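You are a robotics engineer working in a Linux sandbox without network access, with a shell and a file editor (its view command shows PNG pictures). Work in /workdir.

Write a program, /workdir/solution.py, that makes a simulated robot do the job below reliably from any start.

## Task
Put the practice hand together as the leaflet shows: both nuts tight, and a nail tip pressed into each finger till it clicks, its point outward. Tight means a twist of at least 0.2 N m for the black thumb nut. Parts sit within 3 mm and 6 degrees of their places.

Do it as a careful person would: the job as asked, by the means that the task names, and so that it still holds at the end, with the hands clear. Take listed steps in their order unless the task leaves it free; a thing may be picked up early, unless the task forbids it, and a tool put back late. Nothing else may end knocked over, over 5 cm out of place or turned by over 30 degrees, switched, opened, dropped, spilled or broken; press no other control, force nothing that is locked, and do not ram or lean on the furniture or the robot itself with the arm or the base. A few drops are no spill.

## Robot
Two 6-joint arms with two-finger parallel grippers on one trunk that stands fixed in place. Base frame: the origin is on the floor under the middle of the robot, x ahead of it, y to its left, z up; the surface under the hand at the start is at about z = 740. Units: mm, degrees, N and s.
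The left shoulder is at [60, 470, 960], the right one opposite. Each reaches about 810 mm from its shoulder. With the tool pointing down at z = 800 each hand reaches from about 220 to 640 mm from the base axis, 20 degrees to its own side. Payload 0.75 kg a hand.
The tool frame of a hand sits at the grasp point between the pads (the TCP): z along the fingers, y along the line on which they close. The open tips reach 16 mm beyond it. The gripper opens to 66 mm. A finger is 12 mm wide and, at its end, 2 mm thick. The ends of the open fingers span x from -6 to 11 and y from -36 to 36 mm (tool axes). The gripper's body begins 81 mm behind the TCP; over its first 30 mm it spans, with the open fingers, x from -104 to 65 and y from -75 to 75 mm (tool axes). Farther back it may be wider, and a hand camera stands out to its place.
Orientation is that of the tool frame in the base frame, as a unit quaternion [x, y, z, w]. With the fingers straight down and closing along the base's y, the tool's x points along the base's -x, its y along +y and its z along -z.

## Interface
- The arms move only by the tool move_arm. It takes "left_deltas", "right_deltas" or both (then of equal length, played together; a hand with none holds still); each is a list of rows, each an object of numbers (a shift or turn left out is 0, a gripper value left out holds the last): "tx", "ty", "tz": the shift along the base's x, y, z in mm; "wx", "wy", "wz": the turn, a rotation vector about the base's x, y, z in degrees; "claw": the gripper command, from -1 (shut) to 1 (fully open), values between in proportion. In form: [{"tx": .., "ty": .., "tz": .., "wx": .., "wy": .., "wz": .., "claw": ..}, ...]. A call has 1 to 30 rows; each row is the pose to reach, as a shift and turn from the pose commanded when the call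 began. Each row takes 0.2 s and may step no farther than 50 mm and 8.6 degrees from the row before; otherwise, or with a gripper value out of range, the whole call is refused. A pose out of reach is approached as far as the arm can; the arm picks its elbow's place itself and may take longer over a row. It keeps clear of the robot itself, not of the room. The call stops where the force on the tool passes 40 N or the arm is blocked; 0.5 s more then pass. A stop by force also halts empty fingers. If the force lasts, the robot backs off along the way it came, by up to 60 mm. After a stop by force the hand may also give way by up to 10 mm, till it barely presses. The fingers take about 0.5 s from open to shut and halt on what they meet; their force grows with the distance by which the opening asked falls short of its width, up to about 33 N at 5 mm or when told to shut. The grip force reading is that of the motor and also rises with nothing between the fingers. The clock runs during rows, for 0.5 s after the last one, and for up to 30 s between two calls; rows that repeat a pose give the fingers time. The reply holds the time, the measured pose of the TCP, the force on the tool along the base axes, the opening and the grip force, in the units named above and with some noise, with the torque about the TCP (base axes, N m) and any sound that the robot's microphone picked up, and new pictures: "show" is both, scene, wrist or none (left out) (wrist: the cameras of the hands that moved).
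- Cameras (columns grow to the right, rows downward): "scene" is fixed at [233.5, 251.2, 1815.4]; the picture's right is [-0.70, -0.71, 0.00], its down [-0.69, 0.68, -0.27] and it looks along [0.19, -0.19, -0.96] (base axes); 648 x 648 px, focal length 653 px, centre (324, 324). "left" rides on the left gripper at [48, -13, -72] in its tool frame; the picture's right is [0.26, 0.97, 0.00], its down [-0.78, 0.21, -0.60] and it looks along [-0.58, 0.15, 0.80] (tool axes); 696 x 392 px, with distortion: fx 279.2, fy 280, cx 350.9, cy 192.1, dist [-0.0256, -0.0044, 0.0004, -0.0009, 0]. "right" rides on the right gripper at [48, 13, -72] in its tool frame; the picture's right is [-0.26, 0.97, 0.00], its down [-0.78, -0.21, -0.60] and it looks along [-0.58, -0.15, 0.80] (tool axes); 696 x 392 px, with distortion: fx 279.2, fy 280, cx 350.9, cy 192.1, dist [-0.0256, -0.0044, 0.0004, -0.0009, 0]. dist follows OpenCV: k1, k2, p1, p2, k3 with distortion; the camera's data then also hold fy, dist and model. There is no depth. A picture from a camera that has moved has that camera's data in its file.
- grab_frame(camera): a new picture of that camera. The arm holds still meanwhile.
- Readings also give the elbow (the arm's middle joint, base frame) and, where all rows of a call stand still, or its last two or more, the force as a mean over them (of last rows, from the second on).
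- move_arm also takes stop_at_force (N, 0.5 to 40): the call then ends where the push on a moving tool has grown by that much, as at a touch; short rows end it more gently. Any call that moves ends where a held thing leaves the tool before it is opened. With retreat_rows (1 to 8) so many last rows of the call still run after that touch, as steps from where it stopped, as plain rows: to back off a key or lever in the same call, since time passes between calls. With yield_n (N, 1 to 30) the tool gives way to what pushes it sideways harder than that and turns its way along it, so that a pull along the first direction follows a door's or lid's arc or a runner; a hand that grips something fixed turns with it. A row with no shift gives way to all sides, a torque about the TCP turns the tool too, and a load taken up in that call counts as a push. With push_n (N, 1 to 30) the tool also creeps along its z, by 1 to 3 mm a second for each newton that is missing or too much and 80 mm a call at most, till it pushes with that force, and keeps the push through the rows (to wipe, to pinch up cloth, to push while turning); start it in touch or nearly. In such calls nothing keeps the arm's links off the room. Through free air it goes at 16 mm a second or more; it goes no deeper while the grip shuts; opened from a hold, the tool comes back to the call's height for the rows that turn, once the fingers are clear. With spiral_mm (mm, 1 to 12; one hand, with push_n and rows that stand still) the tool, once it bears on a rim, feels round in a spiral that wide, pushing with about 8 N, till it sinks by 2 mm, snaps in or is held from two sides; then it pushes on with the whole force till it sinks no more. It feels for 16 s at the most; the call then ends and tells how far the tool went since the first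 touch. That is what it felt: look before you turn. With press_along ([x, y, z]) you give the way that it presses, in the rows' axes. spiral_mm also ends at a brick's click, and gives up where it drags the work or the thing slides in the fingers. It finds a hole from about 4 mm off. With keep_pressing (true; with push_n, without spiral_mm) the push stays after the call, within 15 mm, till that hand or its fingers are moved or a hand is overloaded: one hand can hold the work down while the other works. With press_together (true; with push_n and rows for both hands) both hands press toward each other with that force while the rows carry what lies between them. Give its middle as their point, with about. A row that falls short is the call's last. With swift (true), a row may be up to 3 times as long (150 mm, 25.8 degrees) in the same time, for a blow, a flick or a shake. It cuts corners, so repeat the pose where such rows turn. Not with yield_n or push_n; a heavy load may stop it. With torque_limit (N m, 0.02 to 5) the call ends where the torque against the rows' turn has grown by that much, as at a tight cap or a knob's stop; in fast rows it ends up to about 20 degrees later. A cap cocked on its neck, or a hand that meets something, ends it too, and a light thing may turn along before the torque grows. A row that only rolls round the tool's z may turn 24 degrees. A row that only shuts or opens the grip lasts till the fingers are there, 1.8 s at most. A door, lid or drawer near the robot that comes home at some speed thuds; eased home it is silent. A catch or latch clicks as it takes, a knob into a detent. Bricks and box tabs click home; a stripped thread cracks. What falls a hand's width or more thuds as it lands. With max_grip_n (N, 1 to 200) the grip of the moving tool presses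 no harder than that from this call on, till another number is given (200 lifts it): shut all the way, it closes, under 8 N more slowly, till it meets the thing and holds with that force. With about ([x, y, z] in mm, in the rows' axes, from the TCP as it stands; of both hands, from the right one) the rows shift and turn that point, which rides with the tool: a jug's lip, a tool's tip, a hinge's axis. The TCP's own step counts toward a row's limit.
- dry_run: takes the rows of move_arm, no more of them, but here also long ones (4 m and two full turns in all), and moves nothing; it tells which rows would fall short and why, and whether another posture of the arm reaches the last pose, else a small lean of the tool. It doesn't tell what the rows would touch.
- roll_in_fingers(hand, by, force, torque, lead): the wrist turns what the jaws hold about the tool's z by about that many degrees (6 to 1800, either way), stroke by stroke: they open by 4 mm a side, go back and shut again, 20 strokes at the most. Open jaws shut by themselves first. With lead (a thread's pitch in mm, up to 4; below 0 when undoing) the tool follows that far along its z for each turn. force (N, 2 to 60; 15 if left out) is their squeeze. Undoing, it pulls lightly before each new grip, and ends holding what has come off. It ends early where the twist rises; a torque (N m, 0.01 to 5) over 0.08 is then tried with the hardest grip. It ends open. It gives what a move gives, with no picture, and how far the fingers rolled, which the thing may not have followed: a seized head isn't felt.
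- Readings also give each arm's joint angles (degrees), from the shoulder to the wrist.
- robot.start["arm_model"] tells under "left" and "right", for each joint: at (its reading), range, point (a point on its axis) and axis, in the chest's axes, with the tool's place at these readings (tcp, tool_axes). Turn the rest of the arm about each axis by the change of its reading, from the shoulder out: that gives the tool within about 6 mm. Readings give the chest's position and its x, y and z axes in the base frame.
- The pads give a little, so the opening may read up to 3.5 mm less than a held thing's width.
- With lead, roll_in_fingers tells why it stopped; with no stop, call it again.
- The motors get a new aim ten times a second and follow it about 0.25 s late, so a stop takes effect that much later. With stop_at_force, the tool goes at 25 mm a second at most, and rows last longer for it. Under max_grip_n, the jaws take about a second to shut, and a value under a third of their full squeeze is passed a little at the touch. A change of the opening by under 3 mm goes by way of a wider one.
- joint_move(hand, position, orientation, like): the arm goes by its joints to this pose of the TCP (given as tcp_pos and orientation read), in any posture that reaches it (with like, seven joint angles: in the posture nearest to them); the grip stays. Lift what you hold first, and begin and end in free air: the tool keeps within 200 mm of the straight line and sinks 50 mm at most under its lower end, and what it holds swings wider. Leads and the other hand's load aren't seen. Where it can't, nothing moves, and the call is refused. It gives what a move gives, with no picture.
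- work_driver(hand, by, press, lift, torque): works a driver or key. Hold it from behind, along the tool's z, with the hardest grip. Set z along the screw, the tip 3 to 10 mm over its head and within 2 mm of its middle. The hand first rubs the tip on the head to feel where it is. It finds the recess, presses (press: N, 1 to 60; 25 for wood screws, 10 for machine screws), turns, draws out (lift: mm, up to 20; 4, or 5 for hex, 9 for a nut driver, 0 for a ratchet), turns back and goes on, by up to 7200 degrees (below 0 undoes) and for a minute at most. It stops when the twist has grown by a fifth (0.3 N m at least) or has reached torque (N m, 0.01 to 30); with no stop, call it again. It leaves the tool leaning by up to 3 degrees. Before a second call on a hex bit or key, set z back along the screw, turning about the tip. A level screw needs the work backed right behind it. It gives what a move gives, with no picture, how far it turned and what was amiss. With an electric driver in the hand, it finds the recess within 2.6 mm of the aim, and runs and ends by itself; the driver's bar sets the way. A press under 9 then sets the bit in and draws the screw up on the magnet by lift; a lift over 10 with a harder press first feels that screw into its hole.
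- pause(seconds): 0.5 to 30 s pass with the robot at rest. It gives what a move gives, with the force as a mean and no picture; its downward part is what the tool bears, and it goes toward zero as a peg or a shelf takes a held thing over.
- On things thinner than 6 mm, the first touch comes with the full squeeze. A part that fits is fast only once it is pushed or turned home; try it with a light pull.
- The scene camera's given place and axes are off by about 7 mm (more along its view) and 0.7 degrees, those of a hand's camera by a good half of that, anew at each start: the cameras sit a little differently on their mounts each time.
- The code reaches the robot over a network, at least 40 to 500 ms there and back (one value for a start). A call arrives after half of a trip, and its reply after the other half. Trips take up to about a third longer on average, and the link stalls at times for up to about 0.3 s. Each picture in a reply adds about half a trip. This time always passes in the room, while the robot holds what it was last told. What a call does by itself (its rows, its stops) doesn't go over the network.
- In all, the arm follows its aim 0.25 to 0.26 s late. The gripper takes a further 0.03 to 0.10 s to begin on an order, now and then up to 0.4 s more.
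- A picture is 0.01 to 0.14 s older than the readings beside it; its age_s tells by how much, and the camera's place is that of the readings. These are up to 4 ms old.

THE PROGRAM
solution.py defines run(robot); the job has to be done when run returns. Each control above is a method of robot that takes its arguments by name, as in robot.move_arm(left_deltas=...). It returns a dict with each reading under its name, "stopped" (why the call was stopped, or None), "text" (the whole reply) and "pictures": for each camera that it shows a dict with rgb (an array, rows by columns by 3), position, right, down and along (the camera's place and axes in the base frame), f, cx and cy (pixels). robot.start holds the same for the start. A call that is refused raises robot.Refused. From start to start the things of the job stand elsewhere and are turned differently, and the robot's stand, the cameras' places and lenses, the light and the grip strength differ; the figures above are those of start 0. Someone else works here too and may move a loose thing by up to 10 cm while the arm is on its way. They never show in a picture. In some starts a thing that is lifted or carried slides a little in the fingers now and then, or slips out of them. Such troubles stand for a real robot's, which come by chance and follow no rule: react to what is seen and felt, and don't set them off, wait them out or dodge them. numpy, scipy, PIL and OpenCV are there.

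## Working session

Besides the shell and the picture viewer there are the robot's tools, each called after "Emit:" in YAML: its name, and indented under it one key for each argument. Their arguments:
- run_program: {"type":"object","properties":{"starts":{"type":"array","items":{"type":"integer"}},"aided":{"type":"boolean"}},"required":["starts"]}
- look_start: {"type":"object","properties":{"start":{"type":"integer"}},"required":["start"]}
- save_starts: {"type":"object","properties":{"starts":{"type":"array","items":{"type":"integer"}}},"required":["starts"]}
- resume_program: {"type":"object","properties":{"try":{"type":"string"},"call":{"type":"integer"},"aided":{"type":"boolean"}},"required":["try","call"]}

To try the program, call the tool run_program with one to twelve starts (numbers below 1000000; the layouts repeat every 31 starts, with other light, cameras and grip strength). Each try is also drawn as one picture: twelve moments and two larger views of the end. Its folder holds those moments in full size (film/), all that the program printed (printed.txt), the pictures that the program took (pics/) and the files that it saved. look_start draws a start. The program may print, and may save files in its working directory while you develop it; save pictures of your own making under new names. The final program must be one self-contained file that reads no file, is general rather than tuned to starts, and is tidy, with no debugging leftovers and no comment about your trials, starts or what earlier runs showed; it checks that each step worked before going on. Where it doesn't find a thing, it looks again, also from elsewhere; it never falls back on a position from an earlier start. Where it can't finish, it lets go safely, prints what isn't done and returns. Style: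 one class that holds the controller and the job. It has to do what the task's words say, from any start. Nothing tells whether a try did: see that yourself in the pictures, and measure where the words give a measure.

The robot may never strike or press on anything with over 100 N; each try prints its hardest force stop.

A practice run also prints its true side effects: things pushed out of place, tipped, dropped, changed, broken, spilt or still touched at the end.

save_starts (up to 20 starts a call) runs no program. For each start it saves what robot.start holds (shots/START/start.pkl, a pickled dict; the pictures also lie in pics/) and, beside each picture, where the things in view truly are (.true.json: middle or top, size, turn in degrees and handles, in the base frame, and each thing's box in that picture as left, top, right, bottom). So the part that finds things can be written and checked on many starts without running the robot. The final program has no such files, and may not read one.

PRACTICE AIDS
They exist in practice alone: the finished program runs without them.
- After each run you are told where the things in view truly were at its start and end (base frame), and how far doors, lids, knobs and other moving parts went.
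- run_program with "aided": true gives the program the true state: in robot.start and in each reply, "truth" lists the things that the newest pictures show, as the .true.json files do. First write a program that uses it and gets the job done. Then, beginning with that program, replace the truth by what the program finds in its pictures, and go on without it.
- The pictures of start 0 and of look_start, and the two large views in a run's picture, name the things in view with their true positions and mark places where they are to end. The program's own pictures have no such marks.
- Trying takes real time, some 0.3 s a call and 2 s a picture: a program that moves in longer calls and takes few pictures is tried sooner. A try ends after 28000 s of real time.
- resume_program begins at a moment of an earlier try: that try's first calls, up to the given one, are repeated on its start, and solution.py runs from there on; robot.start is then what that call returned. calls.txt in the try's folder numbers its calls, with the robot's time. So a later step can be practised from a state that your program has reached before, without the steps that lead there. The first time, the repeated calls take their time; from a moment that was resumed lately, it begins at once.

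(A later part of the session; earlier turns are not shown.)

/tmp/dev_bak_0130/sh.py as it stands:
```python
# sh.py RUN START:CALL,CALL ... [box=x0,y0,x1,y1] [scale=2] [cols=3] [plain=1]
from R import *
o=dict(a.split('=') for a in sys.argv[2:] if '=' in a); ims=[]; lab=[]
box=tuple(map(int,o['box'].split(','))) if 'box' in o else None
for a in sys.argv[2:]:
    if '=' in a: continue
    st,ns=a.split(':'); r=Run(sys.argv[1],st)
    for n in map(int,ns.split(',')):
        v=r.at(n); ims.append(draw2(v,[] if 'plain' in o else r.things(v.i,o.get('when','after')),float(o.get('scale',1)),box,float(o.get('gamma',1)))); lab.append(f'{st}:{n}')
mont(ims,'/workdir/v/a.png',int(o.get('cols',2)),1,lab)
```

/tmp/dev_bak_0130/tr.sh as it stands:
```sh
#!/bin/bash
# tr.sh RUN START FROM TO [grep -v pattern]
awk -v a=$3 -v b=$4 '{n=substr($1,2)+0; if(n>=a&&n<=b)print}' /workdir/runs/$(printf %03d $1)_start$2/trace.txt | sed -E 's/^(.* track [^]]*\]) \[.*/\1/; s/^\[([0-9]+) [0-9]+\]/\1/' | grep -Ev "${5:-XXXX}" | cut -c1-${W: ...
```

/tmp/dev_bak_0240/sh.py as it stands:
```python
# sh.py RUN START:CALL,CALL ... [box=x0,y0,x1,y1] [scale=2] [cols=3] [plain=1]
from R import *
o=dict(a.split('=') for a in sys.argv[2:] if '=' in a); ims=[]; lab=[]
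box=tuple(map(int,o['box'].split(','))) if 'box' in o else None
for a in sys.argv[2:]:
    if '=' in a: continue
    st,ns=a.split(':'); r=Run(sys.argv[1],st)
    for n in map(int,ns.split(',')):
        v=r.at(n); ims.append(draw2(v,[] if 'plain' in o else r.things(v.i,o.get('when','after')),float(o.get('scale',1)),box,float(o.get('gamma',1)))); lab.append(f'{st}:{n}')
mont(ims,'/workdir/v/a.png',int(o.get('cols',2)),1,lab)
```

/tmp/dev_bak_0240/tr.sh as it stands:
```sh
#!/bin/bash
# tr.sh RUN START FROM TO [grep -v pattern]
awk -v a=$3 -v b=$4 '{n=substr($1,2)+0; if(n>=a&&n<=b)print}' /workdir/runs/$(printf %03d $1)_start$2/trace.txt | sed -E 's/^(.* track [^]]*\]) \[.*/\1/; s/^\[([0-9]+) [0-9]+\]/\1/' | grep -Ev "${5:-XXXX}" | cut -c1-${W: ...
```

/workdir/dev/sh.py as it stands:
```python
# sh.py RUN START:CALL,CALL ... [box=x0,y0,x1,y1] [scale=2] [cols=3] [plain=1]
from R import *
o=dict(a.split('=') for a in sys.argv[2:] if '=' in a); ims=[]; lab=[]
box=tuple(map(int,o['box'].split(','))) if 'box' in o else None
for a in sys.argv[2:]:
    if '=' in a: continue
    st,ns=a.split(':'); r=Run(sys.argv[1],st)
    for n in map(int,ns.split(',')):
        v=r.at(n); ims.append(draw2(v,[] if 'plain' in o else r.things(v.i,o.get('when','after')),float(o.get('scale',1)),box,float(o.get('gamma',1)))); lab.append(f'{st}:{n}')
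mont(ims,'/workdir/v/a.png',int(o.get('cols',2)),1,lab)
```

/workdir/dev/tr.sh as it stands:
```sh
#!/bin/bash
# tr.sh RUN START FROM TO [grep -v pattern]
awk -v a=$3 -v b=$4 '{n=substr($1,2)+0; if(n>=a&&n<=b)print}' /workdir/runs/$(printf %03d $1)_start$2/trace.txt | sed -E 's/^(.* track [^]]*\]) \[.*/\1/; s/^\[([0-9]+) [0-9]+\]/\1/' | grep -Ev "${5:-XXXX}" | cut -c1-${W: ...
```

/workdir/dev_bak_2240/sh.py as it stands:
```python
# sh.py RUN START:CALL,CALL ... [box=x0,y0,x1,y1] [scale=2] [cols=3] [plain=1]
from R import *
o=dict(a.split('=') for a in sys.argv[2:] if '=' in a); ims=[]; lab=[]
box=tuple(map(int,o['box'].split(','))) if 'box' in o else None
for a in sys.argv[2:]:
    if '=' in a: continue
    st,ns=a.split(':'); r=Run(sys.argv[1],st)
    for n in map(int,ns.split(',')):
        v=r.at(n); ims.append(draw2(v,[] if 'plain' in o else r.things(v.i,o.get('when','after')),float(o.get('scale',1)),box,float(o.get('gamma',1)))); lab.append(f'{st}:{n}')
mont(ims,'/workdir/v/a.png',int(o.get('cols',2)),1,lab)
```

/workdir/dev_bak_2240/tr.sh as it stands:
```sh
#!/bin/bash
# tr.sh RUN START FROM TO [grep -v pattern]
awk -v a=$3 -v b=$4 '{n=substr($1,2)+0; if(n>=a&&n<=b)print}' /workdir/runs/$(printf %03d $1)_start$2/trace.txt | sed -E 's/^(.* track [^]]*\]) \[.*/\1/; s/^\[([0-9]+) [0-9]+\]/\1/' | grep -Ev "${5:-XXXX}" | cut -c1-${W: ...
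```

```bash
cd /workdir/dev; cat p6_control.py
```

```text
# ---------------------------------------------------------------- the controller and the job

WIDE_OPEN, FIRM_GRIP, GENTLE_GRIP = 66, 60, 7
RELAY_COST, RIGHTING_CANT = 3, 30
DRAG_FORCE, TIGHT_TORQUE, FINGER_PLAY = 15, 0.21, 2.5


class HandBuilder:
    """Drives the robot through the leaflet's steps."""

    def __init__(self, robot):
        self.robot = robot
        self.arms = [self.new_arm(hand) for hand in HANDS]
        self.steps = leaflet_steps()
        self.things, self.hunches, self.failures = [], [], []
        self.mat = self.rest = self.reply = self.lost = self.move = None
        self.mishaps = self.rounds = self.pulls = 0
        self.dice, self.clicked = np.random.default_rng(0), False
        self.note(robot.start)

    # ------------------------------------------------------------ moving

    def new_arm(self, hand):
        start = self.robot.start
        picture = start['pictures'][hand]
        return Record(name=hand, shoulder=np.add(start['chest position'], start['arm_model'][hand]['point'][1]),
                      ways=np.zeros(6), trims=np.zeros((2, 6)), errors=np.zeros(len(ERROR_SIGMAS)),
                      mount=inverse(self.read_pose(start, hand)) @ camera_pose(picture), maps=lens_maps(picture),
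                      gains=white_balance(picture['rgb']), aim=None, held=None, parked=False)

    @staticmethod
    def read_pose(reply, hand):
        return pose(reply[hand + '_tcp_pos'], Rotation.from_quat(reply[hand + '_orientation']).as_matrix())

    def note(self, reply):
        self.reply = reply
        for arm in self.arms:
            arm.read = self.read_pose(reply, arm.name)
            joints = np.delete(reply[arm.name + '_joint angles'], 2)
            joints[[0, 3, 5]] *= -SIDE[arm.name]
            arm.joints = best_joints(arm.shoulder, arm.read, joints)
            arm.tool = true_tool(arm.shoulder, arm.errors, arm.joints)
            arm.width = reply[arm.name + '_gripper_width']
            arm.force = np.array(reply[arm.name + '_force'])
            if arm.held:
                arm.held.pose = arm.tool @ arm.held.local

    def call(self, control, **arguments):
        self.note(getattr(self.robot, control)(**arguments))
        text = self.reply['text']
        self.clicked = (self.clicked or 'snap' in text or 'click' in text) and 'pop' not in text
        stopped, short = self.reply['stopped'] or '', 'out of reach' in text
        if short and any(arm.aim is not None and norm(twist_between(arm.aim, arm.read)) > 30 for arm in self.arms):
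            stopped = stopped or 'an arm fell short of its pose'
        if stopped or short:
            self.forget_aims()
        for arm in self.arms:
            if arm.held and ('left the tool' in stopped or arm.width < arm.held.width / 2):
                thing, arm.held = arm.held, None
                self.lose(thing, 'slipped out of the jaws')
        if stopped and 'torque grew' not in stopped:
            raise RuntimeError(stopped)

    def forget_aims(self):
        for arm in self.arms:
            arm.aim = None

    def aim_of(self, arm):
        """The commanded pose. Where it isn't known, the present pose is commanded outright."""
        if arm.aim is None:
            arm.aim = chain(arm.shoulder, self.lead(arm, arm.joints, 0))[0]
            with suppress(self.robot.Refused):
                self.call('joint_move', hand=arm.name, position=arm.aim[:3, 3].tolist(),
                          orientation=Rotation.from_matrix(arm.aim[:3, :3]).as_quat().tolist(),
                          like=self.reply[arm.name + '_joint angles'])
        return arm.aim

    def joint_aims(self, arm):
        return joints_for(arm.shoulder, self.aim_of(arm))

    def play(self, arm, aims, opening=None, **options):
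        """Commands a series of poses."""
        queue = [self.aim_of(arm)]
        for aim in aims:
            last, step = queue[-1], twist_between(queue[-1], aim)
            count = int(max(norm(step[:3]) / 49, norm(step[3:]) / 8.5)) + 1
            queue += [twisted(last, step * (index + 1) / count) for index in range(count)]
        for first in range(1, len(queue), 30):
            start, batch = self.aim_of(arm), queue[first:first + 30]
            rows = [dict(zip(('tx', 'ty', 'tz', 'wx', 'wy', 'wz'), twist_between(start, aim).round(5).tolist()))
                    for aim in batch]
            if opening is not None:
                rows[0]['claw'] = float(np.clip(2 * opening / WIDE_OPEN - 1, -1, 1))
            arm.aim = batch[-1]
            self.call('move_arm', **{arm.name + '_deltas': rows}, **options)

    def send(self, arm, joint_aims, **options):
        self.play(arm, [chain(arm.shoulder, np.clip(joints, *JOINT_RANGE.T))[0] for joints in joint_aims], **options)

    def hold(self, arm, **options):
        self.play(arm, [self.aim_of(arm)], **options)

    def roll(self, arm, angle, stride, **options):
        """Turns the tool about its own axis."""
        aim = self.aim_of(arm)
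        rows = [dict(zip(('wx', 'wy', 'wz'), (aim[:3, 2] * part).tolist()))
                for part in np.linspace(0, angle, int(abs(angle) / stride) + 2)[1:]]
        arm.aim = aim @ flat(0, 0, 0, angle)
        self.call('move_arm', **{arm.name + '_deltas': rows}, **options)

    @staticmethod
    def lead(arm, joints, ways):
        """The aims that bring the joints to these angles, against weight and friction, as they move in `ways`."""
        return joints + joint_lag(joints, ways) + arm.trims[0] + arm.trims[1] * ways

    def press(self, arm, force, rows=3):
        """Bears on what the tool touches with this force; none takes the load off it."""
        torques = push_torques(arm.joints, force)
        arm.ways = np.clip(torques / 0.5, -1, 1).round()
        easy = self.lead(arm, arm.joints, arm.ways)
        self.send(arm, [easy + torques * JOINT_GIVE * (row + 1) / rows for row in range(rows)])

    def follow(self, arm, tools, push=0.0, weight=0.0, **options):
        """Takes the tool through true poses, with a push along its way and a weight on what is under it."""
        aims, last = [], arm.joints
        for before, tool in zip([arm.tool, *tools], tools):
            joints = read_joints(arm.shoulder, arm.errors, tool)
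            moves = abs(joints - last) > 0.05
            arm.ways[moves] = np.sign(joints - last)[moves]
            last = np.where(moves, joints, last)
            force = push * unit(carry(tool, TIP) - carry(before, TIP)) - weight * UP
            aims.append(self.lead(arm, joints, arm.ways) + push_torques(joints, force) * JOINT_GIVE)
        self.send(arm, aims, **options)

    def learn_lag(self, arm):
        """After a move through free air, notes how far each joint has stayed behind its aim."""
        miss = np.clip(self.joint_aims(arm) - self.lead(arm, arm.joints, arm.ways), -0.5, 0.5)
        arm.trims += 0.08 * np.array([miss, miss * arm.ways])

    def glide(self, arm, goal, stride=8, **options):
        self.follow(arm, steps_along(sweep(arm, arm.tool, goal), stride), **options)

    @staticmethod
    def short_of(arm, goal, height):
        """A pose above the goal and nearer the shoulder, from which no joint has to turn back."""
        return shifted(goal, height * (UP - 0.4 * unit(wrist_centre(arm.shoulder, goal) * [1, 1, 0])))

    def inch(self, arm, shift):
        """A small shift without any turn, in which the shoulder only sinks and the elbow only opens."""
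        _, axes, places = chain(arm.shoulder, arm.joints)
        slopes = np.cross(axes[:3], places[3] - places[:3]).T * RAD
        waist, _, elbow = np.linalg.solve(slopes, shift)
        elbow = min(elbow, 0)
        shoulder = max((shift[2] - slopes[2, 2] * elbow) / slopes[2, 1], 0)
        if abs(waist) > 0.025:
            slack = self.lead(arm, arm.joints, np.sign(waist))[0] - self.joint_aims(arm)[0]
            waist += slack * (slack * waist > 0)
        self.play(arm, [shifted(self.aim_of(arm), slopes @ [waist, shoulder, elbow] * share) for share in (0.6, 1)])

    def approach(self, arm, goal, point=TIP, tolerance=0.9):
        """Comes down on a pose so that a point of the tool meets its place. Returns the shift still lacking."""
        self.glide(arm, self.short_of(arm, goal, 7), 4)
        self.learn_lag(arm)
        outward = unit(wrist_centre(arm.shoulder, goal) * [1, 1, 0])
        trace = []  #D
        for _ in range(5):
            miss = carry(goal, point) - carry(arm.tool, point)
            trace.append((miss @ rz(bearing(outward))).round(1))  #D
            if miss[2] > -0.9 and norm((miss - outward * min(miss @ outward, 0))[:2]) < tolerance:
                break
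            self.inch(arm, 0.7 * miss - 0.08 * outward * (miss @ outward))
        self.say('   approach', *trace, twist_between(arm.tool, goal)[3:].round(1))  #D
        return carry(goal, point) - carry(arm.tool, point)

    def clearance(self, tool, opening, load=None, ignored=()):
        """How far the gripper and its load would be from the things, the table, the wall and the leaflet."""
        moving = gripper_bodies(tool, opening) + ([(load.form, tool @ load.local)] if load else [])
        points = np.vstack([carry(frame, form.points) for form, frame in moving])
        x, y, z = carry(inverse(self.mat), points).T
        leaflet = np.maximum(195 + 0.45 * np.maximum(z, 50) - x, abs(y - 65) - 300)
        heights = points[:, 2] - ground_under([(self.mat, MAT_SIZE + 6)], points)
        least = min(25, heights.min() + 1, leaflet.min(), y.min() + TABLE_SIDE)
        for body in self.bodies(load, *ignored):
            for part in moving:
                least = min(least, gap(part, body, max(least, 0)))
        return least

    def travel(self, arm, goal, opening=None):
        """Goes to a pose by the lowest way that is clear, once the other arm is out of the way."""
        for other in self.arms:
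            if other is not arm and not other.parked:
                self.park(other)
        arm.parked = False
        self.swing(arm, goal, opening)

    def swing(self, arm, goal, opening=None):
        far = norm((goal - arm.tool)[:2, 3]) > 60
        for rise in (0, 12, 25, 40, 60, 85, 120):
            level = max(arm.tool[2, 3], goal[2, 3], far * (MAT_TOP + 62)) + rise
            first, last = (shifted(tool, UP * (level - tool[2, 3])) for tool in (arm.tool, goal))
            across = self.off_the_wall(sweep(arm, first, last))
            if self.mat is None or all(self.clearance(tool, max(arm.width, opening or 0), arm.held) > 8 + 6 * far
                                       for tool in [first] + steps_along(across, 18, 12)):
                break
        way = steps_along(sweep(arm, arm.tool, first), 20) + steps_along(across, 36, 8)
        self.follow(arm, way + steps_along(sweep(arm, last, goal), 20) + [goal], opening=opening)
        self.learn_lag(arm)

    def off_the_wall(self, way):
        """Bends a way so that the tool keeps clear of the wall beside the table."""
        def at(share):
            tool = way(share)
            across = carry(inverse(self.mat) @ tool, GRIPPER_HULL)[:, 1].min()
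            return shifted(tool, self.mat[:3, 1] * max(15 - TABLE_SIDE - across, 0))

        return way if self.mat is None else at

    def park(self, arm):
        self.swing(arm, pose([300, 440 * SIDE[arm.name], 960], DOWN))
        arm.parked = True

    # ------------------------------------------------------------ seeing

    def bodies(self, *ignored):
        things = [(thing.form, thing.pose) for thing in self.things if not any(thing is other for other in ignored)]
        return things + [(HOLDER, self.mat @ place) for place in HOLDER_PLACES]

    def look(self, arm):
        self.hold(arm, show='wrist')
        view = make_view(self.reply['pictures'][arm.name], arm.maps, arm.gains)
        view.joints, view.opening = arm.joints, arm.width
        place_view(view, arm)
        return view

    def viewpoint(self, arm, point, distance, heading, lean):
        """A tool pose from which the clear part of the picture shows a point, with about this lean of the sight."""
        sight = unit(arm.mount[:3, :3] @ [0, -0.38, 1])
        sideways = unit(np.cross(point - arm.shoulder, UP))
        for slant in range(0, 60, 8):
            for change in (0, -45, 45, -90, 90, 180):
                axes = turn(sideways * slant) @ tool_axes(heading + change, lean - 12)
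                tool = pose(point - axes @ (sight * distance + arm.mount[:3, 3]), axes)
                if strain(arm, tool) < 1 and self.clearance(tool, WIDE_OPEN) > 24:
                    return tool
        return None

    def look_at(self, arm, point, distance, heading, opening=WIDE_OPEN, lean=0):
        tool = self.viewpoint(arm, point, distance, heading, lean)
        if tool is not None:
            self.travel(arm, tool, None if arm.held else opening)
        return self.look(arm)

    def survey(self, arm):
        """Pictures of the arm's half of the table."""
        side = SIDE[arm.name]
        return [self.look_at(arm, carry(self.mat, [x, side * y, 0]), distance, side * heading, opening)
                for x, y, distance, heading, opening in SURVEY]

    def get_bearings(self):
        """Finds the mat, calibrates both arms on it and finds all the things."""
        self.stand_clear()
        for picture in (self.robot.grab_frame(camera='scene'), self.robot.start):
            scene = picture['pictures']['scene']
            if self.mat is None:
                self.mat = find_mat(make_view(scene, lens_maps(scene), white_balance(scene['rgb'])))
        if self.mat is None:
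            raise RuntimeError('the work mat is not to be seen')
        views = []
        for arm in self.arms:
            own = self.survey(arm)
            gains = white_balance(np.vstack([view.rgb[:130] for view in own]))
            arm.gains *= gains
            for view in own:
                view.rgb *= gains
            for span in (30, 12, 5):
                calibrate(arm, own, None, span)
            for span in (70, 40, 20, 10, 6, 4):
                calibrate(arm, own, self.mat, span, with_grid=span < 7)
            arm.errors[BASE][:3] -= miscount(own, self.mat)
            for span in (4, 2.5):
                agreement = calibrate(arm, own, self.mat, span, with_grid=True)
            self.say('calibrated', arm.name, round(agreement, 2), arm.errors)  #D
            if agreement < 0.8:
                raise RuntimeError(f'the {arm.name} camera could not be lined up with the mat')
            views += own
        self.identify(views)
        return True

    def slabs(self):
        """The flat tops on which a part may come to lie, from the lowest up."""
        slabs = [(self.mat, MAT_SIZE)]
        if not self.lacking('rest'):
            slabs.append((self.rest.pose @ pose(UP * PLATE_TOP), PLATE_SIZE))
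            slabs += [(thing.pose @ pose(thing.form.middle + thing.form.half * UP), 2 * thing.form.half[:2])
                      for thing in self.riders()]
        return sorted(slabs, key=lambda slab: slab[0][2, 3])

    def riders(self):
        return [thing for thing in self.things if thing.step]

    def lacking(self, kind):
        wanted = max(1, sum(step.kind == kind for step in self.steps))
        return wanted - sum(thing.kind == kind for thing in self.things)

    def identify(self, views):
        """Adds the things that aren't known yet and show in the pictures, the large and the plain cases first."""
        found = []
        if self.lost and self.lacking(self.lost.kind):
            spread = loose(1, 1, 1, 2, 2, 2) if self.lost.kind == 'nail' else loose(4, 4, 3, 3, 3, 4)
            found = [self.match(views, self.lost.kind, [(self.lost.pose, spread)])]
            self.admit(found, 1 if self.lost.kind == 'nail' else 0.75)
        if self.lacking('rest'):
            maps = colour_maps(views, self.slabs(), min(16 + 3 * len(self.riders()), 35))
            self.admit(self.matches(views, maps, 'rest', rx(0)), 0.6)
        maps = colour_maps(views, self.slabs(), 14)
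        for thing in self.riders():
            for tint, points in thing.form.pieces:
                maps[tint] = np.minimum(maps[tint], vacancy(self.mat, [carry(thing.pose, points)]))
        for kinds in (('palm', 'dome', 'bolster'), FINGERS, ('riser', 'nut', 'nail')):
            found += [one for kind in filter(self.lacking, kinds) for one in self.matches(views, maps, kind, rx(0))]
            self.admit([one for one in found if one.kind in kinds], 0.8 if kinds is FINGERS else 0.68)
        for kind in filter(self.lacking, FORMS):
            for side in SIDES[kind][1:]:
                found += self.matches(views, maps, kind, side)
        self.admit(found, 0.72)
        found += [self.rummage(views, match) for match in self.doubtful(found)[:4]]
        self.admit(found, 0.64)
        self.hunches = [match.pose[:3, 3] for match in self.doubtful(found)]

    def is_free(self, kind, frame):
        """Whether a thing could be here without sharing its room with a known one."""
        form = FORMS[kind]
        raised = carry(frame, form.points)[:, 2].min() > MAT_TOP + PLATE_TOP - 3
        others = self.bodies(*(self.riders() if kind == 'rest' else [self.rest] * int(raised)))
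        return all(gap((form, frame), (other, place), 0) > (-6.5 if raised or other is HOLDER else -4) and
                   (other is not form or norm(carry(frame, form.middle) - carry(place, form.middle)) > 10)
                   for other, place in others)

    def guise(self, kind):
        """What a kind of thing looks like by now: the rest has the seated parts on it."""
        if kind != 'rest' or not self.riders():
            return FORMS[kind]
        return shape(*[(tint, carry(inverse(self.rest.pose) @ thing.pose, points))
                       for thing in [self.rest] + self.riders() for tint, points in thing.form.pieces])

    def match(self, views, kind, ways):
        """The best fit of a kind of thing from any of several (pose, spread) beginnings."""
        form, others = self.guise(kind), self.bodies(*self.riders() * (kind == 'rest')) + [(MAT, self.mat)]
        chosen, spans = best_views(views, form, ways[0][0], 3), (16, 7, 3.5, 2.5)[kind != 'rest':]
        best = max((fit(chosen, form, *way, others, spans) for way in ways), key=lambda one: one.score)
        if 0.5 < best.score < 0.85 and 20 < form.radius < 100:
            leaning = fit(chosen, form, best.pose, loose(3, 3, 3, 15, 8, 3), others, (5, 4, 3, 2.5))
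            best = leaning if leaning.score > best.score + 0.1 else best
        match = Record(kind=kind, form=FORMS[kind], step=None, **vars(best))
        match.score *= min(1, match.count / 60)
        # A toppled part is only believed from close up.
        if is_toppled(match):
            match.score *= 0.6 if len(views) > 3 else 1 if kind == 'nail' else 0.92
        return match

    def matches(self, views, maps, kind, side):
        """Fits of a kind of thing at the places where the colour maps suggest it."""
        taken = [carry(frame, points) for other, frame in self.bodies(*self.riders()) for _, points in other.pieces
                 if kind != 'nail' and np.ptp(points[:, 0]) < PLATE_SIZE[0] - 1]
        vacant, found = vacancy(self.mat, taken + [carry(self.mat, LEAFLET_FOOT)]), []
        count = self.lacking(kind) + 5 + 4 * (kind in ROUND)
        for place in likely_places(maps, vacant, self.mat, self.guise(kind), side, count):
            ways = [(shifted(frame, UP * rise), spread)
                    for attitude, rise in (FALLEN_NAIL if kind == 'nail' else [(pose(), 0)])
                    for frame, spread in lying_poses(FORMS[kind], self.slabs(), place @ attitude)]
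            ways += [(self.mat @ holder, loose(1, 1, 0.5, 0.3, 0.3, 2)) for holder in HOLDER_PLACES
                     if kind == 'nail' and norm((self.mat @ holder - place)[:2, 3]) < 10]
            ways = [way for way in ways if self.is_free(kind, way[0])]
            if ways:
                found.append(self.match(views, kind, ways))
        return found

    def rummage(self, views, match):
        """Improves a doubtful fit by beginning anew from odd poses round it."""
        for scale in np.linspace(1.6, 0.6, 20):
            middle = pose(match.form.middle)
            guess = twisted(match.pose @ middle, self.dice.normal(size=6) * scale * [3, 3, 5, 10, 10, 8])
            trial = self.match(views, match.kind, [(guess @ inverse(middle), loose(6, 6, 6, 12, 12, 12))])
            # A small outline is easily matched by chance.
            trial.score -= 0.18 * (trial.form.radius < 20)
            points = carry(trial.pose, trial.form.points)
            sunk = (points[:, 2] < ground_under([(self.mat, MAT_SIZE - 20)], points) - 2).any()
            if trial.score > match.score and not sunk and self.is_free(trial.kind, trial.pose):
                match = trial
        return match

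    def doubtful(self, matches):
        """The fits that may still be things that are lacking, the best first."""
        return [match for match in sorted(matches, key=lambda match: -match.score)
                if match.score > 0 and self.lacking(match.kind) and self.is_free(match.kind, match.pose)]

    def admit(self, matches, least):
        for match in self.doubtful(matches):
            if match.score > least and self.doubtful([match]):
                self.things.append(match)
                if match.kind == 'rest':
                    if self.rest:
                        self.shift_rest(match.pose @ inverse(self.rest.pose))
                    self.rest = match
                self.say('found', match.kind, round(match.score, 2), self.where(match.pose))  #D

    def shift_rest(self, motion):
        """Moves the rest along with the seated parts."""
        for thing in [self.rest] + self.riders():
            thing.pose = motion @ thing.pose

    def forget(self, thing):
        """Has a thing looked for anew."""
        self.things = [other for other in self.things if other is not thing]
        if thing.step:
            thing.step.part = thing.step = None
        self.lost = thing
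        self.hunches = [np.r_[thing.pose[:2, 3], ground_under(self.slabs(), thing.pose[None, :3, 3])]]

    def lose(self, thing, how):
        self.forget(thing)
        raise RuntimeError(f'the {thing.kind} {how}')

    def track(self, view, thing, drift=(0.5, 0.5, 0.3, 0.1, 0.1, 0.3), guesses=()):
        """Updates a thing's pose from a picture. Returns how well it matches, or None if it is out of view."""
        others = self.bodies(thing) + [(MAT, self.mat)]
        result = fit([view], thing.form, thing.pose, thing.spread + loose(*drift), others, (6, 3, 2))
        if result.count < 25:
            return None
        if result.score < 0.75:
            ways = [(thing.pose, thing.spread + loose(5, 5, *drift[2:5], 8))]
            ways += [(guess, loose(3, 3, 3, 4, 4, 4)) for guess in guesses]
            wider = max((fit([view], thing.form, *way, others, (20, 10, 5, 2.5)) for way in ways),
                        key=lambda one: one.score * (one.count >= 25))
            if wider.score > result.score + 0.1:
                result = wider
        # Much of a nut's rim is lost in its own shadow.
        result.score += 0.1 * (thing.kind == 'nut')
        self.say('   track', thing.kind, round(result.score, 2), result.count, twist_between(thing.pose, result.pose), np.sqrt(np.diag(result.spread)))  #D
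        if result.score > 0.5:
            if thing.kind in ROUND:
                result.pose = result.pose @ flat(0, 0, 0, yaw_of(inverse(result.pose) @ thing.pose))
            if thing is self.rest or thing.kind == 'palm' and thing.step:
                self.shift_rest(result.pose @ inverse(thing.pose))
            thing.pose, thing.spread = result.pose, result.spread
        return result.score

    def track_held(self, view, arm):
        """Updates how the held part sits in the jaws, in which it may also have swung."""
        thing, tips = arm.held, arm.tool @ pose(TIP)
        restate = lever(thing.pose[:3, 3] - tips[:3, 3]) @ both(arm.tool)
        thing.spread = restate @ loose(0.7, 0.3, 0.5, 1.5, 2, 1.5) @ restate.T
        swings = [tips @ pose(axes=ry(angle)) @ inverse(tips) @ thing.pose for angle in range(-75, 76, 10)]
        score = self.track(view, thing, (0.1,) * 6, swings)
        thing.local = inverse(arm.tool) @ thing.pose
        return score
```

```bash
cd /workdir/dev; W=170 bash tr.sh 34 235 255 400 | head -120
```

```text
256 track bolster 0.97 211 [-0.23 -0.21 -0.04 -0.69 -0.01 -0.03]
256 crept [-2.14 0.26 -0.17]
256 track rest 0.95 37 [0.13 0.11 -0.04 -0. -0.01 0.05]
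258 track bolster 0.96 211 [0.1 0.25 0.11 0.64 -0. -0.05]
258 crept [-2.05 0.14 -0.25]
260 track bolster 0.97 211 [-0.06 -0.18 -0.28 -0.46 0.01 0.06]
260 crept [-2.17 0.22 0.]
260 track rest 0.97 104 [-0.06 -0.08 -0.14 0.03 -0.01 -0.1]
264 approach [2.6 -0.2 -5.3] [2.8 -0. -1.6] [-0.8 -0.3 -0.6] [-0.1 -0.3 0.]
265 enter [0.73 -1.18 13.1] [-3. 5.2 1.3]
266 press 3 [0.73 -1.18 13.1] -> [-1.15 0.82 9.7] [0.2 -0.2 0.9] 47.1
267 press 3.5 [-1.15 0.82 9.7] -> [-1.93 0.93 7.] [-1.4 1.9 2.] 47.1
269 track bolster 0.99 212 [0.72 0.02 0.11 0.5 -0.42 0.01]
269 in [0.06 0.55 3.6] [0.49 -0.15 0.33] [5.6 -9. -3.9] 47.1
271 press 3 [-1.11 -0.2 1.39] -> [-1.07 0.99 -0.15] [-4.9 5.4 2.9] 47.1
271 seated [-1.07 0.99 -0.15]
276 track rest 0.97 118 [0.07 -0.07 -0.08 -0.02 -0.05 -0.07]
276 final 0.99 [-0.3 0.3 -0.95 0.04 -0.15 -0.07]
276 MOVE palm shell 0.1 left [0. 2.6 12.5] [0. 0. 0.] [440.4 90.8 775.8 -107.4 0.2] 
279 track palm 0.83 165 [0.29 -0.25 -0.23 -0.15 -0.21 -0.12]
284 approach [3. -1. -6.5] [1.2 -0.8 -2.3] [0.1 -0.2 -1.1] [0.2 -0.1 -0.] [0.1 -0.2 0.]
285 closed 42.2 32.5 [-1.31 0.15 -0.26 -0.23 0.16 -0.1]
287 TROUBLE the palm slipped out of the jaws
355 TROUBLE no palm is to be found
```

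```bash
cd /workdir/dev; python3 sh.py 34 235:276,279,288,291,293,295 cols=3 2>&1 | tail -3; grep -n "" ../runs/034_start235/calls.txt | sed -n 276,300p | cut -c1-200; grep -c TROUBLE ../runs/034_start235/*.txt; ls ../runs/034_start235
```

```text
276:276 588.9 s move_arm
277:277 596.0 s move_arm
278:278 597.4 s move_arm
279:279 598.3 s move_arm
280:280 599.8 s move_arm
281:281 601.4 s move_arm
282:282 602.5 s move_arm
283:283 603.7 s move_arm
284:284 604.9 s move_arm
285:285 606.7 s move_arm
286:286 608.7 s move_arm
287:287 614.2 s move_arm
288:288 615.1 s joint_move
289:289 616.3 s move_arm
290:290 617.4 s move_arm
291:291 619.8 s move_arm
292:292 620.7 s move_arm
293:293 622.9 s move_arm
294:294 623.8 s move_arm
295:295 629.8 s move_arm
296:296 630.8 s move_arm
297:297 639.3 s move_arm
298:298 640.3 s move_arm
299:299 642.4 s move_arm
300:300 643.4 s move_arm
../runs/034_start235/calls.txt:0
../runs/034_start235/printed.txt:0
../runs/034_start235/trace.txt:13
calls.txt
film
film.png
log.pkl
pics
printed.txt
solution.py
trace.txt
```

```bash
cd /workdir/dev; cat p4_find.py; cat t19.py
```

```text
# ---------------------------------------------------------------- finding things

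VIEW_SLACK = loose(0.3, 0.3, 0.3, 0.07, 0.07, 0.07)
CELL = 1.5
# A hole is a dark spot that a short stroke bridges in every direction.
STROKES = [np.ones((11, 1)), np.ones((1, 11)), np.eye(9), np.eye(9)[::-1]]
MAP_CORNER = np.array([TABLE_FRONT - 20, -TABLE_SIDE])
MAP_SHAPE = (int(2 * TABLE_SIDE / CELL), int((TABLE_BACK + 70 - TABLE_FRONT) / CELL))


def colour_classes(rgb):
    """How much each pixel looks like blue, white, skin, purple and red, from 0 to 1."""
    red, green, blue = np.moveaxis(np.log(np.maximum(rgb, 0) + np.maximum(rgb - 200, 0) ** 2 / 70 + 12), -1, 0)

    def above(value, limit):
        return np.clip(0.5 + (value - limit) / 0.08, 0, 1)

    classes = {BLUE: above(blue - red, 0.26) * above(green - red, 0.07) * above(5.4, red),
               RED: above(red - green, 0.72),
               PURPLE: above(red - green, 0.1) * above(blue - green, 0.22) * above(blue - red, -0.1)}
    classes[RED] *= 1 - classes[PURPLE]
    paleness = 0.04 * above(green, 5.4)
    classes[SKIN] = above(red - green, 0.125 - paleness) * above(red - blue, 0.2 - paleness) * (1 - classes[RED])
    classes[WHITE] = np.clip(1 - sum(classes.values()), 0, 1)
    return classes


def find_mat(view):
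    """The pose of the middle of the mat's top, from a picture that shows most of it."""
    blue = colour_classes(view.rgb * np.float32([1.1, 1, 1]))[BLUE] * (view.rgb[..., 2] > 50)
    cells = np.stack(np.meshgrid(np.arange(-400, 400, 5), np.arange(-700, 700, 5), 0), axis=-1)[:, :, 0]
    best, guess = 0.2, None
    for yaw in range(-30, 31, 2):
        frame = flat(500, 0, MAT_TOP, yaw)
        share = cv2.blur(sample(blue, project(view, carry(frame, cells))[0]), tuple((MAT_SIZE / 5).astype(int)))
        if share.max() > best:
            best, guess = share.max(), frame @ pose(cells.reshape(-1, 3)[share.argmax()])
    if guess is None:
        return None
    return fit([view], MAT, guess, loose(40, 40, 0.001, 0.001, 0.001, 4), spans=(25, 10, 5)).pose


def grid_marks(view, mat, span):
    """Marks on the lines printed on the mat, with the light ridges found beside them."""
    points, ways = [], []
    for axis in (0, 1):
        ticks = [np.linspace(-size / 2, size / 2, 2 * cells + 1)[int(index == axis)::2]
                 for index, (size, cells) in enumerate(zip(GRID_SIZE, GRID_CELLS))]
        points.append(np.stack(np.meshgrid(*ticks, 0), axis=-1).reshape(-1, 3))
        ways.append(np.tile(np.eye(3)[axis], (len(points[-1]), 1)))
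    points, ways = np.vstack(points), np.vstack(ways)
    pixels, depth = project(view, carry(mat, points))
    steep = unit(view.pose[:3, 3] - carry(mat, points))[:, 2] > 0.6
    keep = steep & (depth > 30) & (sample(view.clear, pixels) > 0.99)
    if keep.sum() < 10:
        return None
    along = project(view, carry(mat, points + ways))[0] - pixels
    marks = Record(points=points[keep], pixels=pixels[keep], normal=unit(along[keep]) @ [[0, 1], [-1, 0]])
    steps, colours, clear = cross_sections(view, marks, span, np.linspace(-5, 5, 7))
    light = colours.mean(axis=2)
    bare = ((colour_classes(colours)[BLUE] > 0.5) & clear).all(axis=1, keepdims=True)
    ridge = light[:, 3:-3] - (light[:, :-6] + light[:, 6:]) / 2
    marks.offset, height = peaks(ridge * bare, steps[3:-3], 1.0)
    marks.trust = np.minimum(height / 5, 1) * height / np.maximum(height[:, :1], 1e-6)
    return marks


def calibrate(arm, views, mat, span, with_grid=False):
    """Adjusts an arm's errors till its jaws and the mat lie in its pictures where they show."""
    mat_marks, jaw_marks = [], []
    for view in views:
        close = Record(**vars(view))
        close.pose, close.clear = camera_mount(arm, arm.errors), np.ones_like(view.clear)
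        for form, frame in jaw_bodies(pose(), view.opening, JAWS):
            marks = outline(close, form, frame, jaw_bodies(pose(), view.opening, JAW_BASES), 100)
            if marks:
                jaw_marks.append((close, find_edges(close, marks, min(span, 4) if mat is not None else span), frame))
        place_view(view, arm)
        if mat is not None:
            marks = outline(view, MAT, mat, [])
            lines = with_grid and grid_marks(view, mat, span)
            mat_marks += [(view, found) for found in (marks and find_edges(view, marks, span), lines) if found]
    for width in span * np.array([0.9, 0.6, 0.45, 0.35]):
        terms = []
        for view, marks, frame in jaw_marks:
            view.pose = camera_mount(arm, arm.errors)
            slopes = np.eye(len(arm.errors))[MOUNT]
            terms.append((slopes, len(jaw_marks) * loose(0.2, 0.2, 0.2, 0.2, 0.2, 0.2),
                          *equations(view, marks, frame, view.pose[:3, 3], width if mat is None else 1.2)))
        for view, marks in mat_marks:
            view.pose, slopes = camera_slopes(arm, arm.errors, view.joints)
            terms.append((slopes, VIEW_SLACK, *equations(view, marks, mat, view.pose[:3, 3], width)))
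        certainty = np.diag(ERROR_SIGMAS ** -2)
        pull = -certainty @ arm.errors
        for slopes, slack, own_certainty, own_pull in terms:
            damped = slopes.T @ np.linalg.inv(np.eye(6) + own_certainty @ slack)
            certainty, pull = certainty + damped @ own_certainty @ slopes, pull - damped @ own_pull
        arm.errors += np.linalg.solve(certainty, pull)
    return np.mean([np.mean(abs(marks.miss[marks.trust[:, 0] > 0.5]) < 1.5) for _, marks in mat_marks
                    if marks.trust.max() > 0.5] or 0)


def miscount(views, mat):
    """By how many whole cells of its grid the mat lies off its place in the pictures, as a shift."""
    cell, steps = GRID_SIZE / GRID_CELLS, np.linspace(-1, 1, 30)
    rim = np.vstack([np.c_[steps, np.full(30, side)][:, ::order] for side in (-1, 1) for order in (-1, 1)])
    shifts = np.array([(x, y) for x in (0, -1, 1) for y in (0, -1, 1, -2, 2)]) * cell
    scores = 0
    for view in views:
        inner, outer = (project(view, (rim * (MAT_SIZE / 2 + margin) + shifts[:, None]) @ mat[:3, :2].T + mat[:3, 3])[0]
                        for margin in (-5, 7))
        blue = colour_classes(sample(view.rgb, inner))[BLUE] - colour_classes(sample(view.rgb, outer))[BLUE]
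        scores += (blue * sample(view.clear, inner) * sample(view.clear, outer)).sum(axis=1)
    miscount.scores = scores  #D
    return mat[:3, :2] @ shifts[np.argmax(scores)]


def place_view(view, arm):
    """Gives a hand camera's picture its true pose, and blanks the jaws in it."""
    view.tool = true_tool(arm.shoulder, arm.errors, view.joints)
    view.pose = view.tool @ camera_mount(arm, arm.errors)
    covered = np.ones(view.clear.shape, np.uint8)
    covered[1:-1, 1:-1] = 0
    for form, frame in jaw_bodies(view.tool, view.opening, JAWS + JAW_BASES):
        corners = project(view, carry(frame, form.points))[0]
        cv2.fillConvexPoly(covered, cv2.convexHull(corners.round().astype(np.int32)), 1)
    view.clear = 1 - cv2.dilate(covered, np.ones((7, 7), np.uint8)).astype(np.float32)


def ground_under(slabs, points):
    """Height under each point of the table or of the (pose of the top, size) slabs that lie on it."""
    heights = np.full(points.shape[:-1], TABLE_TOP)
    for top, size in slabs:
        heights[(abs(carry(inverse(top), points)[..., :2]) < size / 2).all(axis=-1)] = top[2, 3]
    return heights


def colour_maps(views, slabs, height):
    """The table from above, as a map for each tint: 1 where it shows, -1 where it doesn't, 0 unseen."""
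    mat = slabs[0][0]
    cells = np.stack(np.meshgrid(*map(np.arange, MAP_SHAPE[::-1])), axis=-1) * CELL + MAP_CORNER
    points = carry(mat, np.dstack([cells, np.zeros(MAP_SHAPE)]))
    points[..., 2] = cv2.blur(ground_under(slabs, points), (15, 15)) + height
    maps, total = {}, np.full(MAP_SHAPE, 1e-12, np.float32)
    for view in views:
        pixels, depth = project(view, points)
        sight = points - view.pose[:3, 3]
        floor = cells[..., 0] - sight @ mat[:3, 0] * height / sight[..., 2] < TABLE_FRONT
        seen = (sample(view.clear, pixels) > 0.99) & (depth > 30)
        weight = (seen * (-sight[..., 2] / norm(sight, axis=2)) ** 16 * (200 / sight[..., 2]) ** 4).astype(np.float32)
        rgb = sample(view.rgb, pixels)
        classes = colour_classes(rgb)
        classes[SKIN] *= ~floor
        light = rgb.max(axis=2) + 5
        for tint, brushes, limit in ((HOLE, STROKES, 0.25), (BLACK, [np.ones((27, 27))], 0.3)):
            around = np.min([cv2.morphologyEx(light, cv2.MORPH_CLOSE, np.uint8(brush)) for brush in brushes], axis=0)
            classes[tint] = np.clip((1 - light / around - limit) / 0.2, 0, 1)
        classes[BLACK] *= 1 - classes[BLUE] - classes[PURPLE] - classes[RED]
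        classes[WHITE] *= 1 - classes[BLACK]
        for tint, share in classes.items():
            maps[tint] = maps.get(tint, 0) + weight * (2 * share - 1)
        total += weight
    return {tint: (votes / total).astype(np.float32) for tint, votes in maps.items()}


def vacancy(mat, outlines):
    """A map of the table that is 0 within the outlines of sets of points, and 1 elsewhere."""
    vacant = np.ones(MAP_SHAPE, np.uint8)
    for points in outlines:
        corners = (carry(inverse(mat), points)[:, :2] - MAP_CORNER) / CELL
        cv2.fillConvexPoly(vacant, cv2.convexHull(corners.round().astype(np.int32)), 0)
    return vacant


def stencils(form, axes, cell):
    """Weights over a body seen from above, for each tint. They sum to one on a perfect match."""
    half = int((norm(form.points @ axes[:2].T, axis=1).max() + 9) / cell)
    canvas = np.zeros((2 * half + 1, 2 * half + 1), np.uint8)
    for tint, points in sorted(form.pieces, key=lambda piece: (piece[1] @ axes[2]).max()):
        corners = ((points @ axes[:2].T / cell + half) * 16).round().astype(np.int32)
        cv2.fillConvexPoly(canvas, cv2.convexHull(corners), int(tint), shift=4)
    masks = {tint: canvas == tint for tint in set(form.tints) - {STEEL}}
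    weights = {tint: mask / np.sqrt(mask.sum()) for tint, mask in masks.items() if mask.any()}
    ring = (cv2.dilate(canvas, np.ones((7, 7), np.uint8)) > 0) & (canvas == 0)
    if form is FORMS['riser'] and axes[2, 2] > 0.9:
        weights[HOLE] *= 2.5
    else:
        weights[form.tints[0]] -= ring / np.sqrt(ring.sum())
    total = sum(abs(weight).sum() for weight in weights.values())
    return {tint: (weight / total).astype(np.float32) for tint, weight in weights.items()}


def likely_places(maps, vacant, mat, form, side, count):
    """The poses on the table at which a body, turned onto one side, matches the colour maps best."""
    round_outline = any(form is FORMS[kind] for kind in ROUND) and abs(side[2, 2]) > 0.9
    coarse = 1 + int(form.radius / 65)
    maps = {tint: np.ascontiguousarray(cv2.blur(maps[tint], (coarse | 1,) * 2)[::coarse, ::coarse])
            for tint in set(form.tints) - {STEEL}}
    best, heading = 0, 0
    for yaw in range(0, 360, 360 if round_outline else 6 if form.radius > 25 else 15):
        score = sum(cv2.filter2D(maps[tint], -1, weights, borderType=cv2.BORDER_CONSTANT)
                    for tint, weights in stencils(form, rz(yaw) @ side, CELL * coarse).items())
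        best, heading = np.maximum(best, score), np.where(score > best, yaw, heading)
    places, best = [], best * vacant[::coarse, ::coarse]
    while len(places) < count and best.max() > 0.24:
        row, column = np.unravel_index(best.argmax(), best.shape)
        spot = np.array([column, row]) * CELL * coarse + MAP_CORNER
        places.append(mat @ pose([*spot, 0], rz(heading[row, column]) @ side))
        cv2.circle(best, (int(column), int(row)), 13, 0, -1)
    return places


def settled(form, slabs, frame):
    """The pose near a given one in which a body lies as low as the ground lets it."""
    points = carry(frame, form.samples)
    centre = (points.mean(axis=0) + carry(frame, form.middle)) / 2
    rise, *slope = linprog([1, 0, 0], -np.c_[np.ones(len(points)), (points - centre)[:, :2]],
                           points[:, 2] - ground_under(slabs, points), bounds=[(None, None)] + [(-0.5, 0.5)] * 2).x
    return pose(centre + rise * UP, turn(np.cross([*slope, 0], UP) / RAD)) @ shifted(frame, -centre)


def lying_poses(form, slabs, frame):
    """The ways in which a body may lie here, flat or tipped over a slab's edge, each with its spread."""
    points = carry(frame, form.points)
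    grounds = np.unique(ground_under(slabs, points))
    rocking = (0.15, 3, 3) if form is FORMS['nail'] else (0.5, 0.3, 0.3) if tilt_of(frame) < 5 else (0.5, 8, 8)
    ways = [(shifted(frame, UP * (ground - points[:, 2].min())), loose(6, 6, *rocking, 6))
            for ground in grounds[[0, -1]]]
    if grounds[-1] > MAT_TOP + 2 * PLATE_TOP:
        return [(shifted(frame, UP * (ground - points[:, 2].min() - 2)), loose(6, 6, 4, 10, 10, 6))
                for ground in np.unique(grounds // 4 * 4 + 2)]
    if len(grounds) == 1:
        return ways[:1]
    top, size = next(slab for slab in slabs if slab[0][2, 3] == grounds[-1])
    middle, drop = carry(frame, form.middle), np.ptp(grounds)
    local = carry(inverse(top), middle)[:2]
    axis = np.argmax(abs(local) - size / 2)
    outward = top[:3, axis] * np.sign(local[axis])
    overhang = abs(local[axis]) - size[axis] / 2
    extent = ((points - middle) @ outward).max()
    ways = [way for way, possible in zip(ways, (overhang > extent - 6, overhang < 0.2 * extent + 4)) if possible]
    for lying in {max(extent + overhang + change, 1.5 * drop) for change in ((-6, 0) if extent < 25 else (0,))}:
        if lying > 0.6 * extent:
            axes = turn(np.cross(UP, outward) * np.arcsin(drop / lying) / RAD)
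            tipped = pose(middle, axes) @ shifted(frame, -middle)
            lowest = carry(tipped, form.points)[:, 2].min()
            ways.append((shifted(tipped, UP * (grounds[0] - lowest)), loose(6, 6, 1.2, 6, 6, 6)))
    return ways + [(settled(form, slabs, frame), loose(6, 6, 1.2, 6, 6, 6))]


def best_views(views, form, frame, count):
    """The pictures that show a body best."""
    def worth(view):
        pixels, depth = project(view, carry(frame, form.points))
        shown = ((sample(view.clear, pixels) > 0.99) & (depth > 20)).mean()
        sight = view.pose[:3, 3] - frame[:3, 3]
        return shown ** 2 * sight[2] / norm(sight) ** 2

    return [view for view in sorted(views, key=worth, reverse=True)[:count] if worth(view) > 0]


def gap(first, second, enough=25.0):
    """About how far apart two (shape, pose) bodies are; below zero if they overlap."""
    apart = norm(carry(first[1], first[0].middle) - carry(second[1], second[0].middle))
    if apart > first[0].radius + second[0].radius + enough:
        return enough
    least = enough
    for (form, frame), (other, other_frame) in ((first, second), (second, first)):
        points = carry(inverse(other_frame) @ frame, form.samples)
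        points = points[(abs(points - other.middle) < other.half + least).all(axis=1)]
        if len(points):
            heights = points @ other.planes[:, :3].T + other.planes[:, 3]
            least = min(least, np.maximum.reduceat(heights, other.starts, axis=1).min())
    return least
# offline re-identify: t19.py RUN START STATE_CALL view calls...
from R import *
import io,time
exec(open('/workdir/dev/dbg.py').read().split('class Pk(')[1].join(['class Pk(','']).split('class Debug')[0])
def load(r,n):
    b=object.__new__(Quiet); b.__dict__.update(Upk(io.BytesIO(r.log[n-r.first-1]['blob'])).load()); b.__dict__.setdefault('lost',None); b.__dict__.setdefault('failures',[]); return b
if __name__=='__main__':
    a=list(map(int,sys.argv[1:])); r=Run(a[0],a[1]); b=load(r,a[2]); vs=[r.view(i) for i in r.idx if a[2]<=i+r.first<a[3]]
    print(len(vs),[k for k in FORMS if b.lacking(k)]); t=time.time(); b.identify(vs); print(round(time.time()-t,1),np.round(b.hunches[:3]))
    mont([draw2(v,b.bodies()) for v in vs[:4]],'/workdir/v/a.png',2,1)
```

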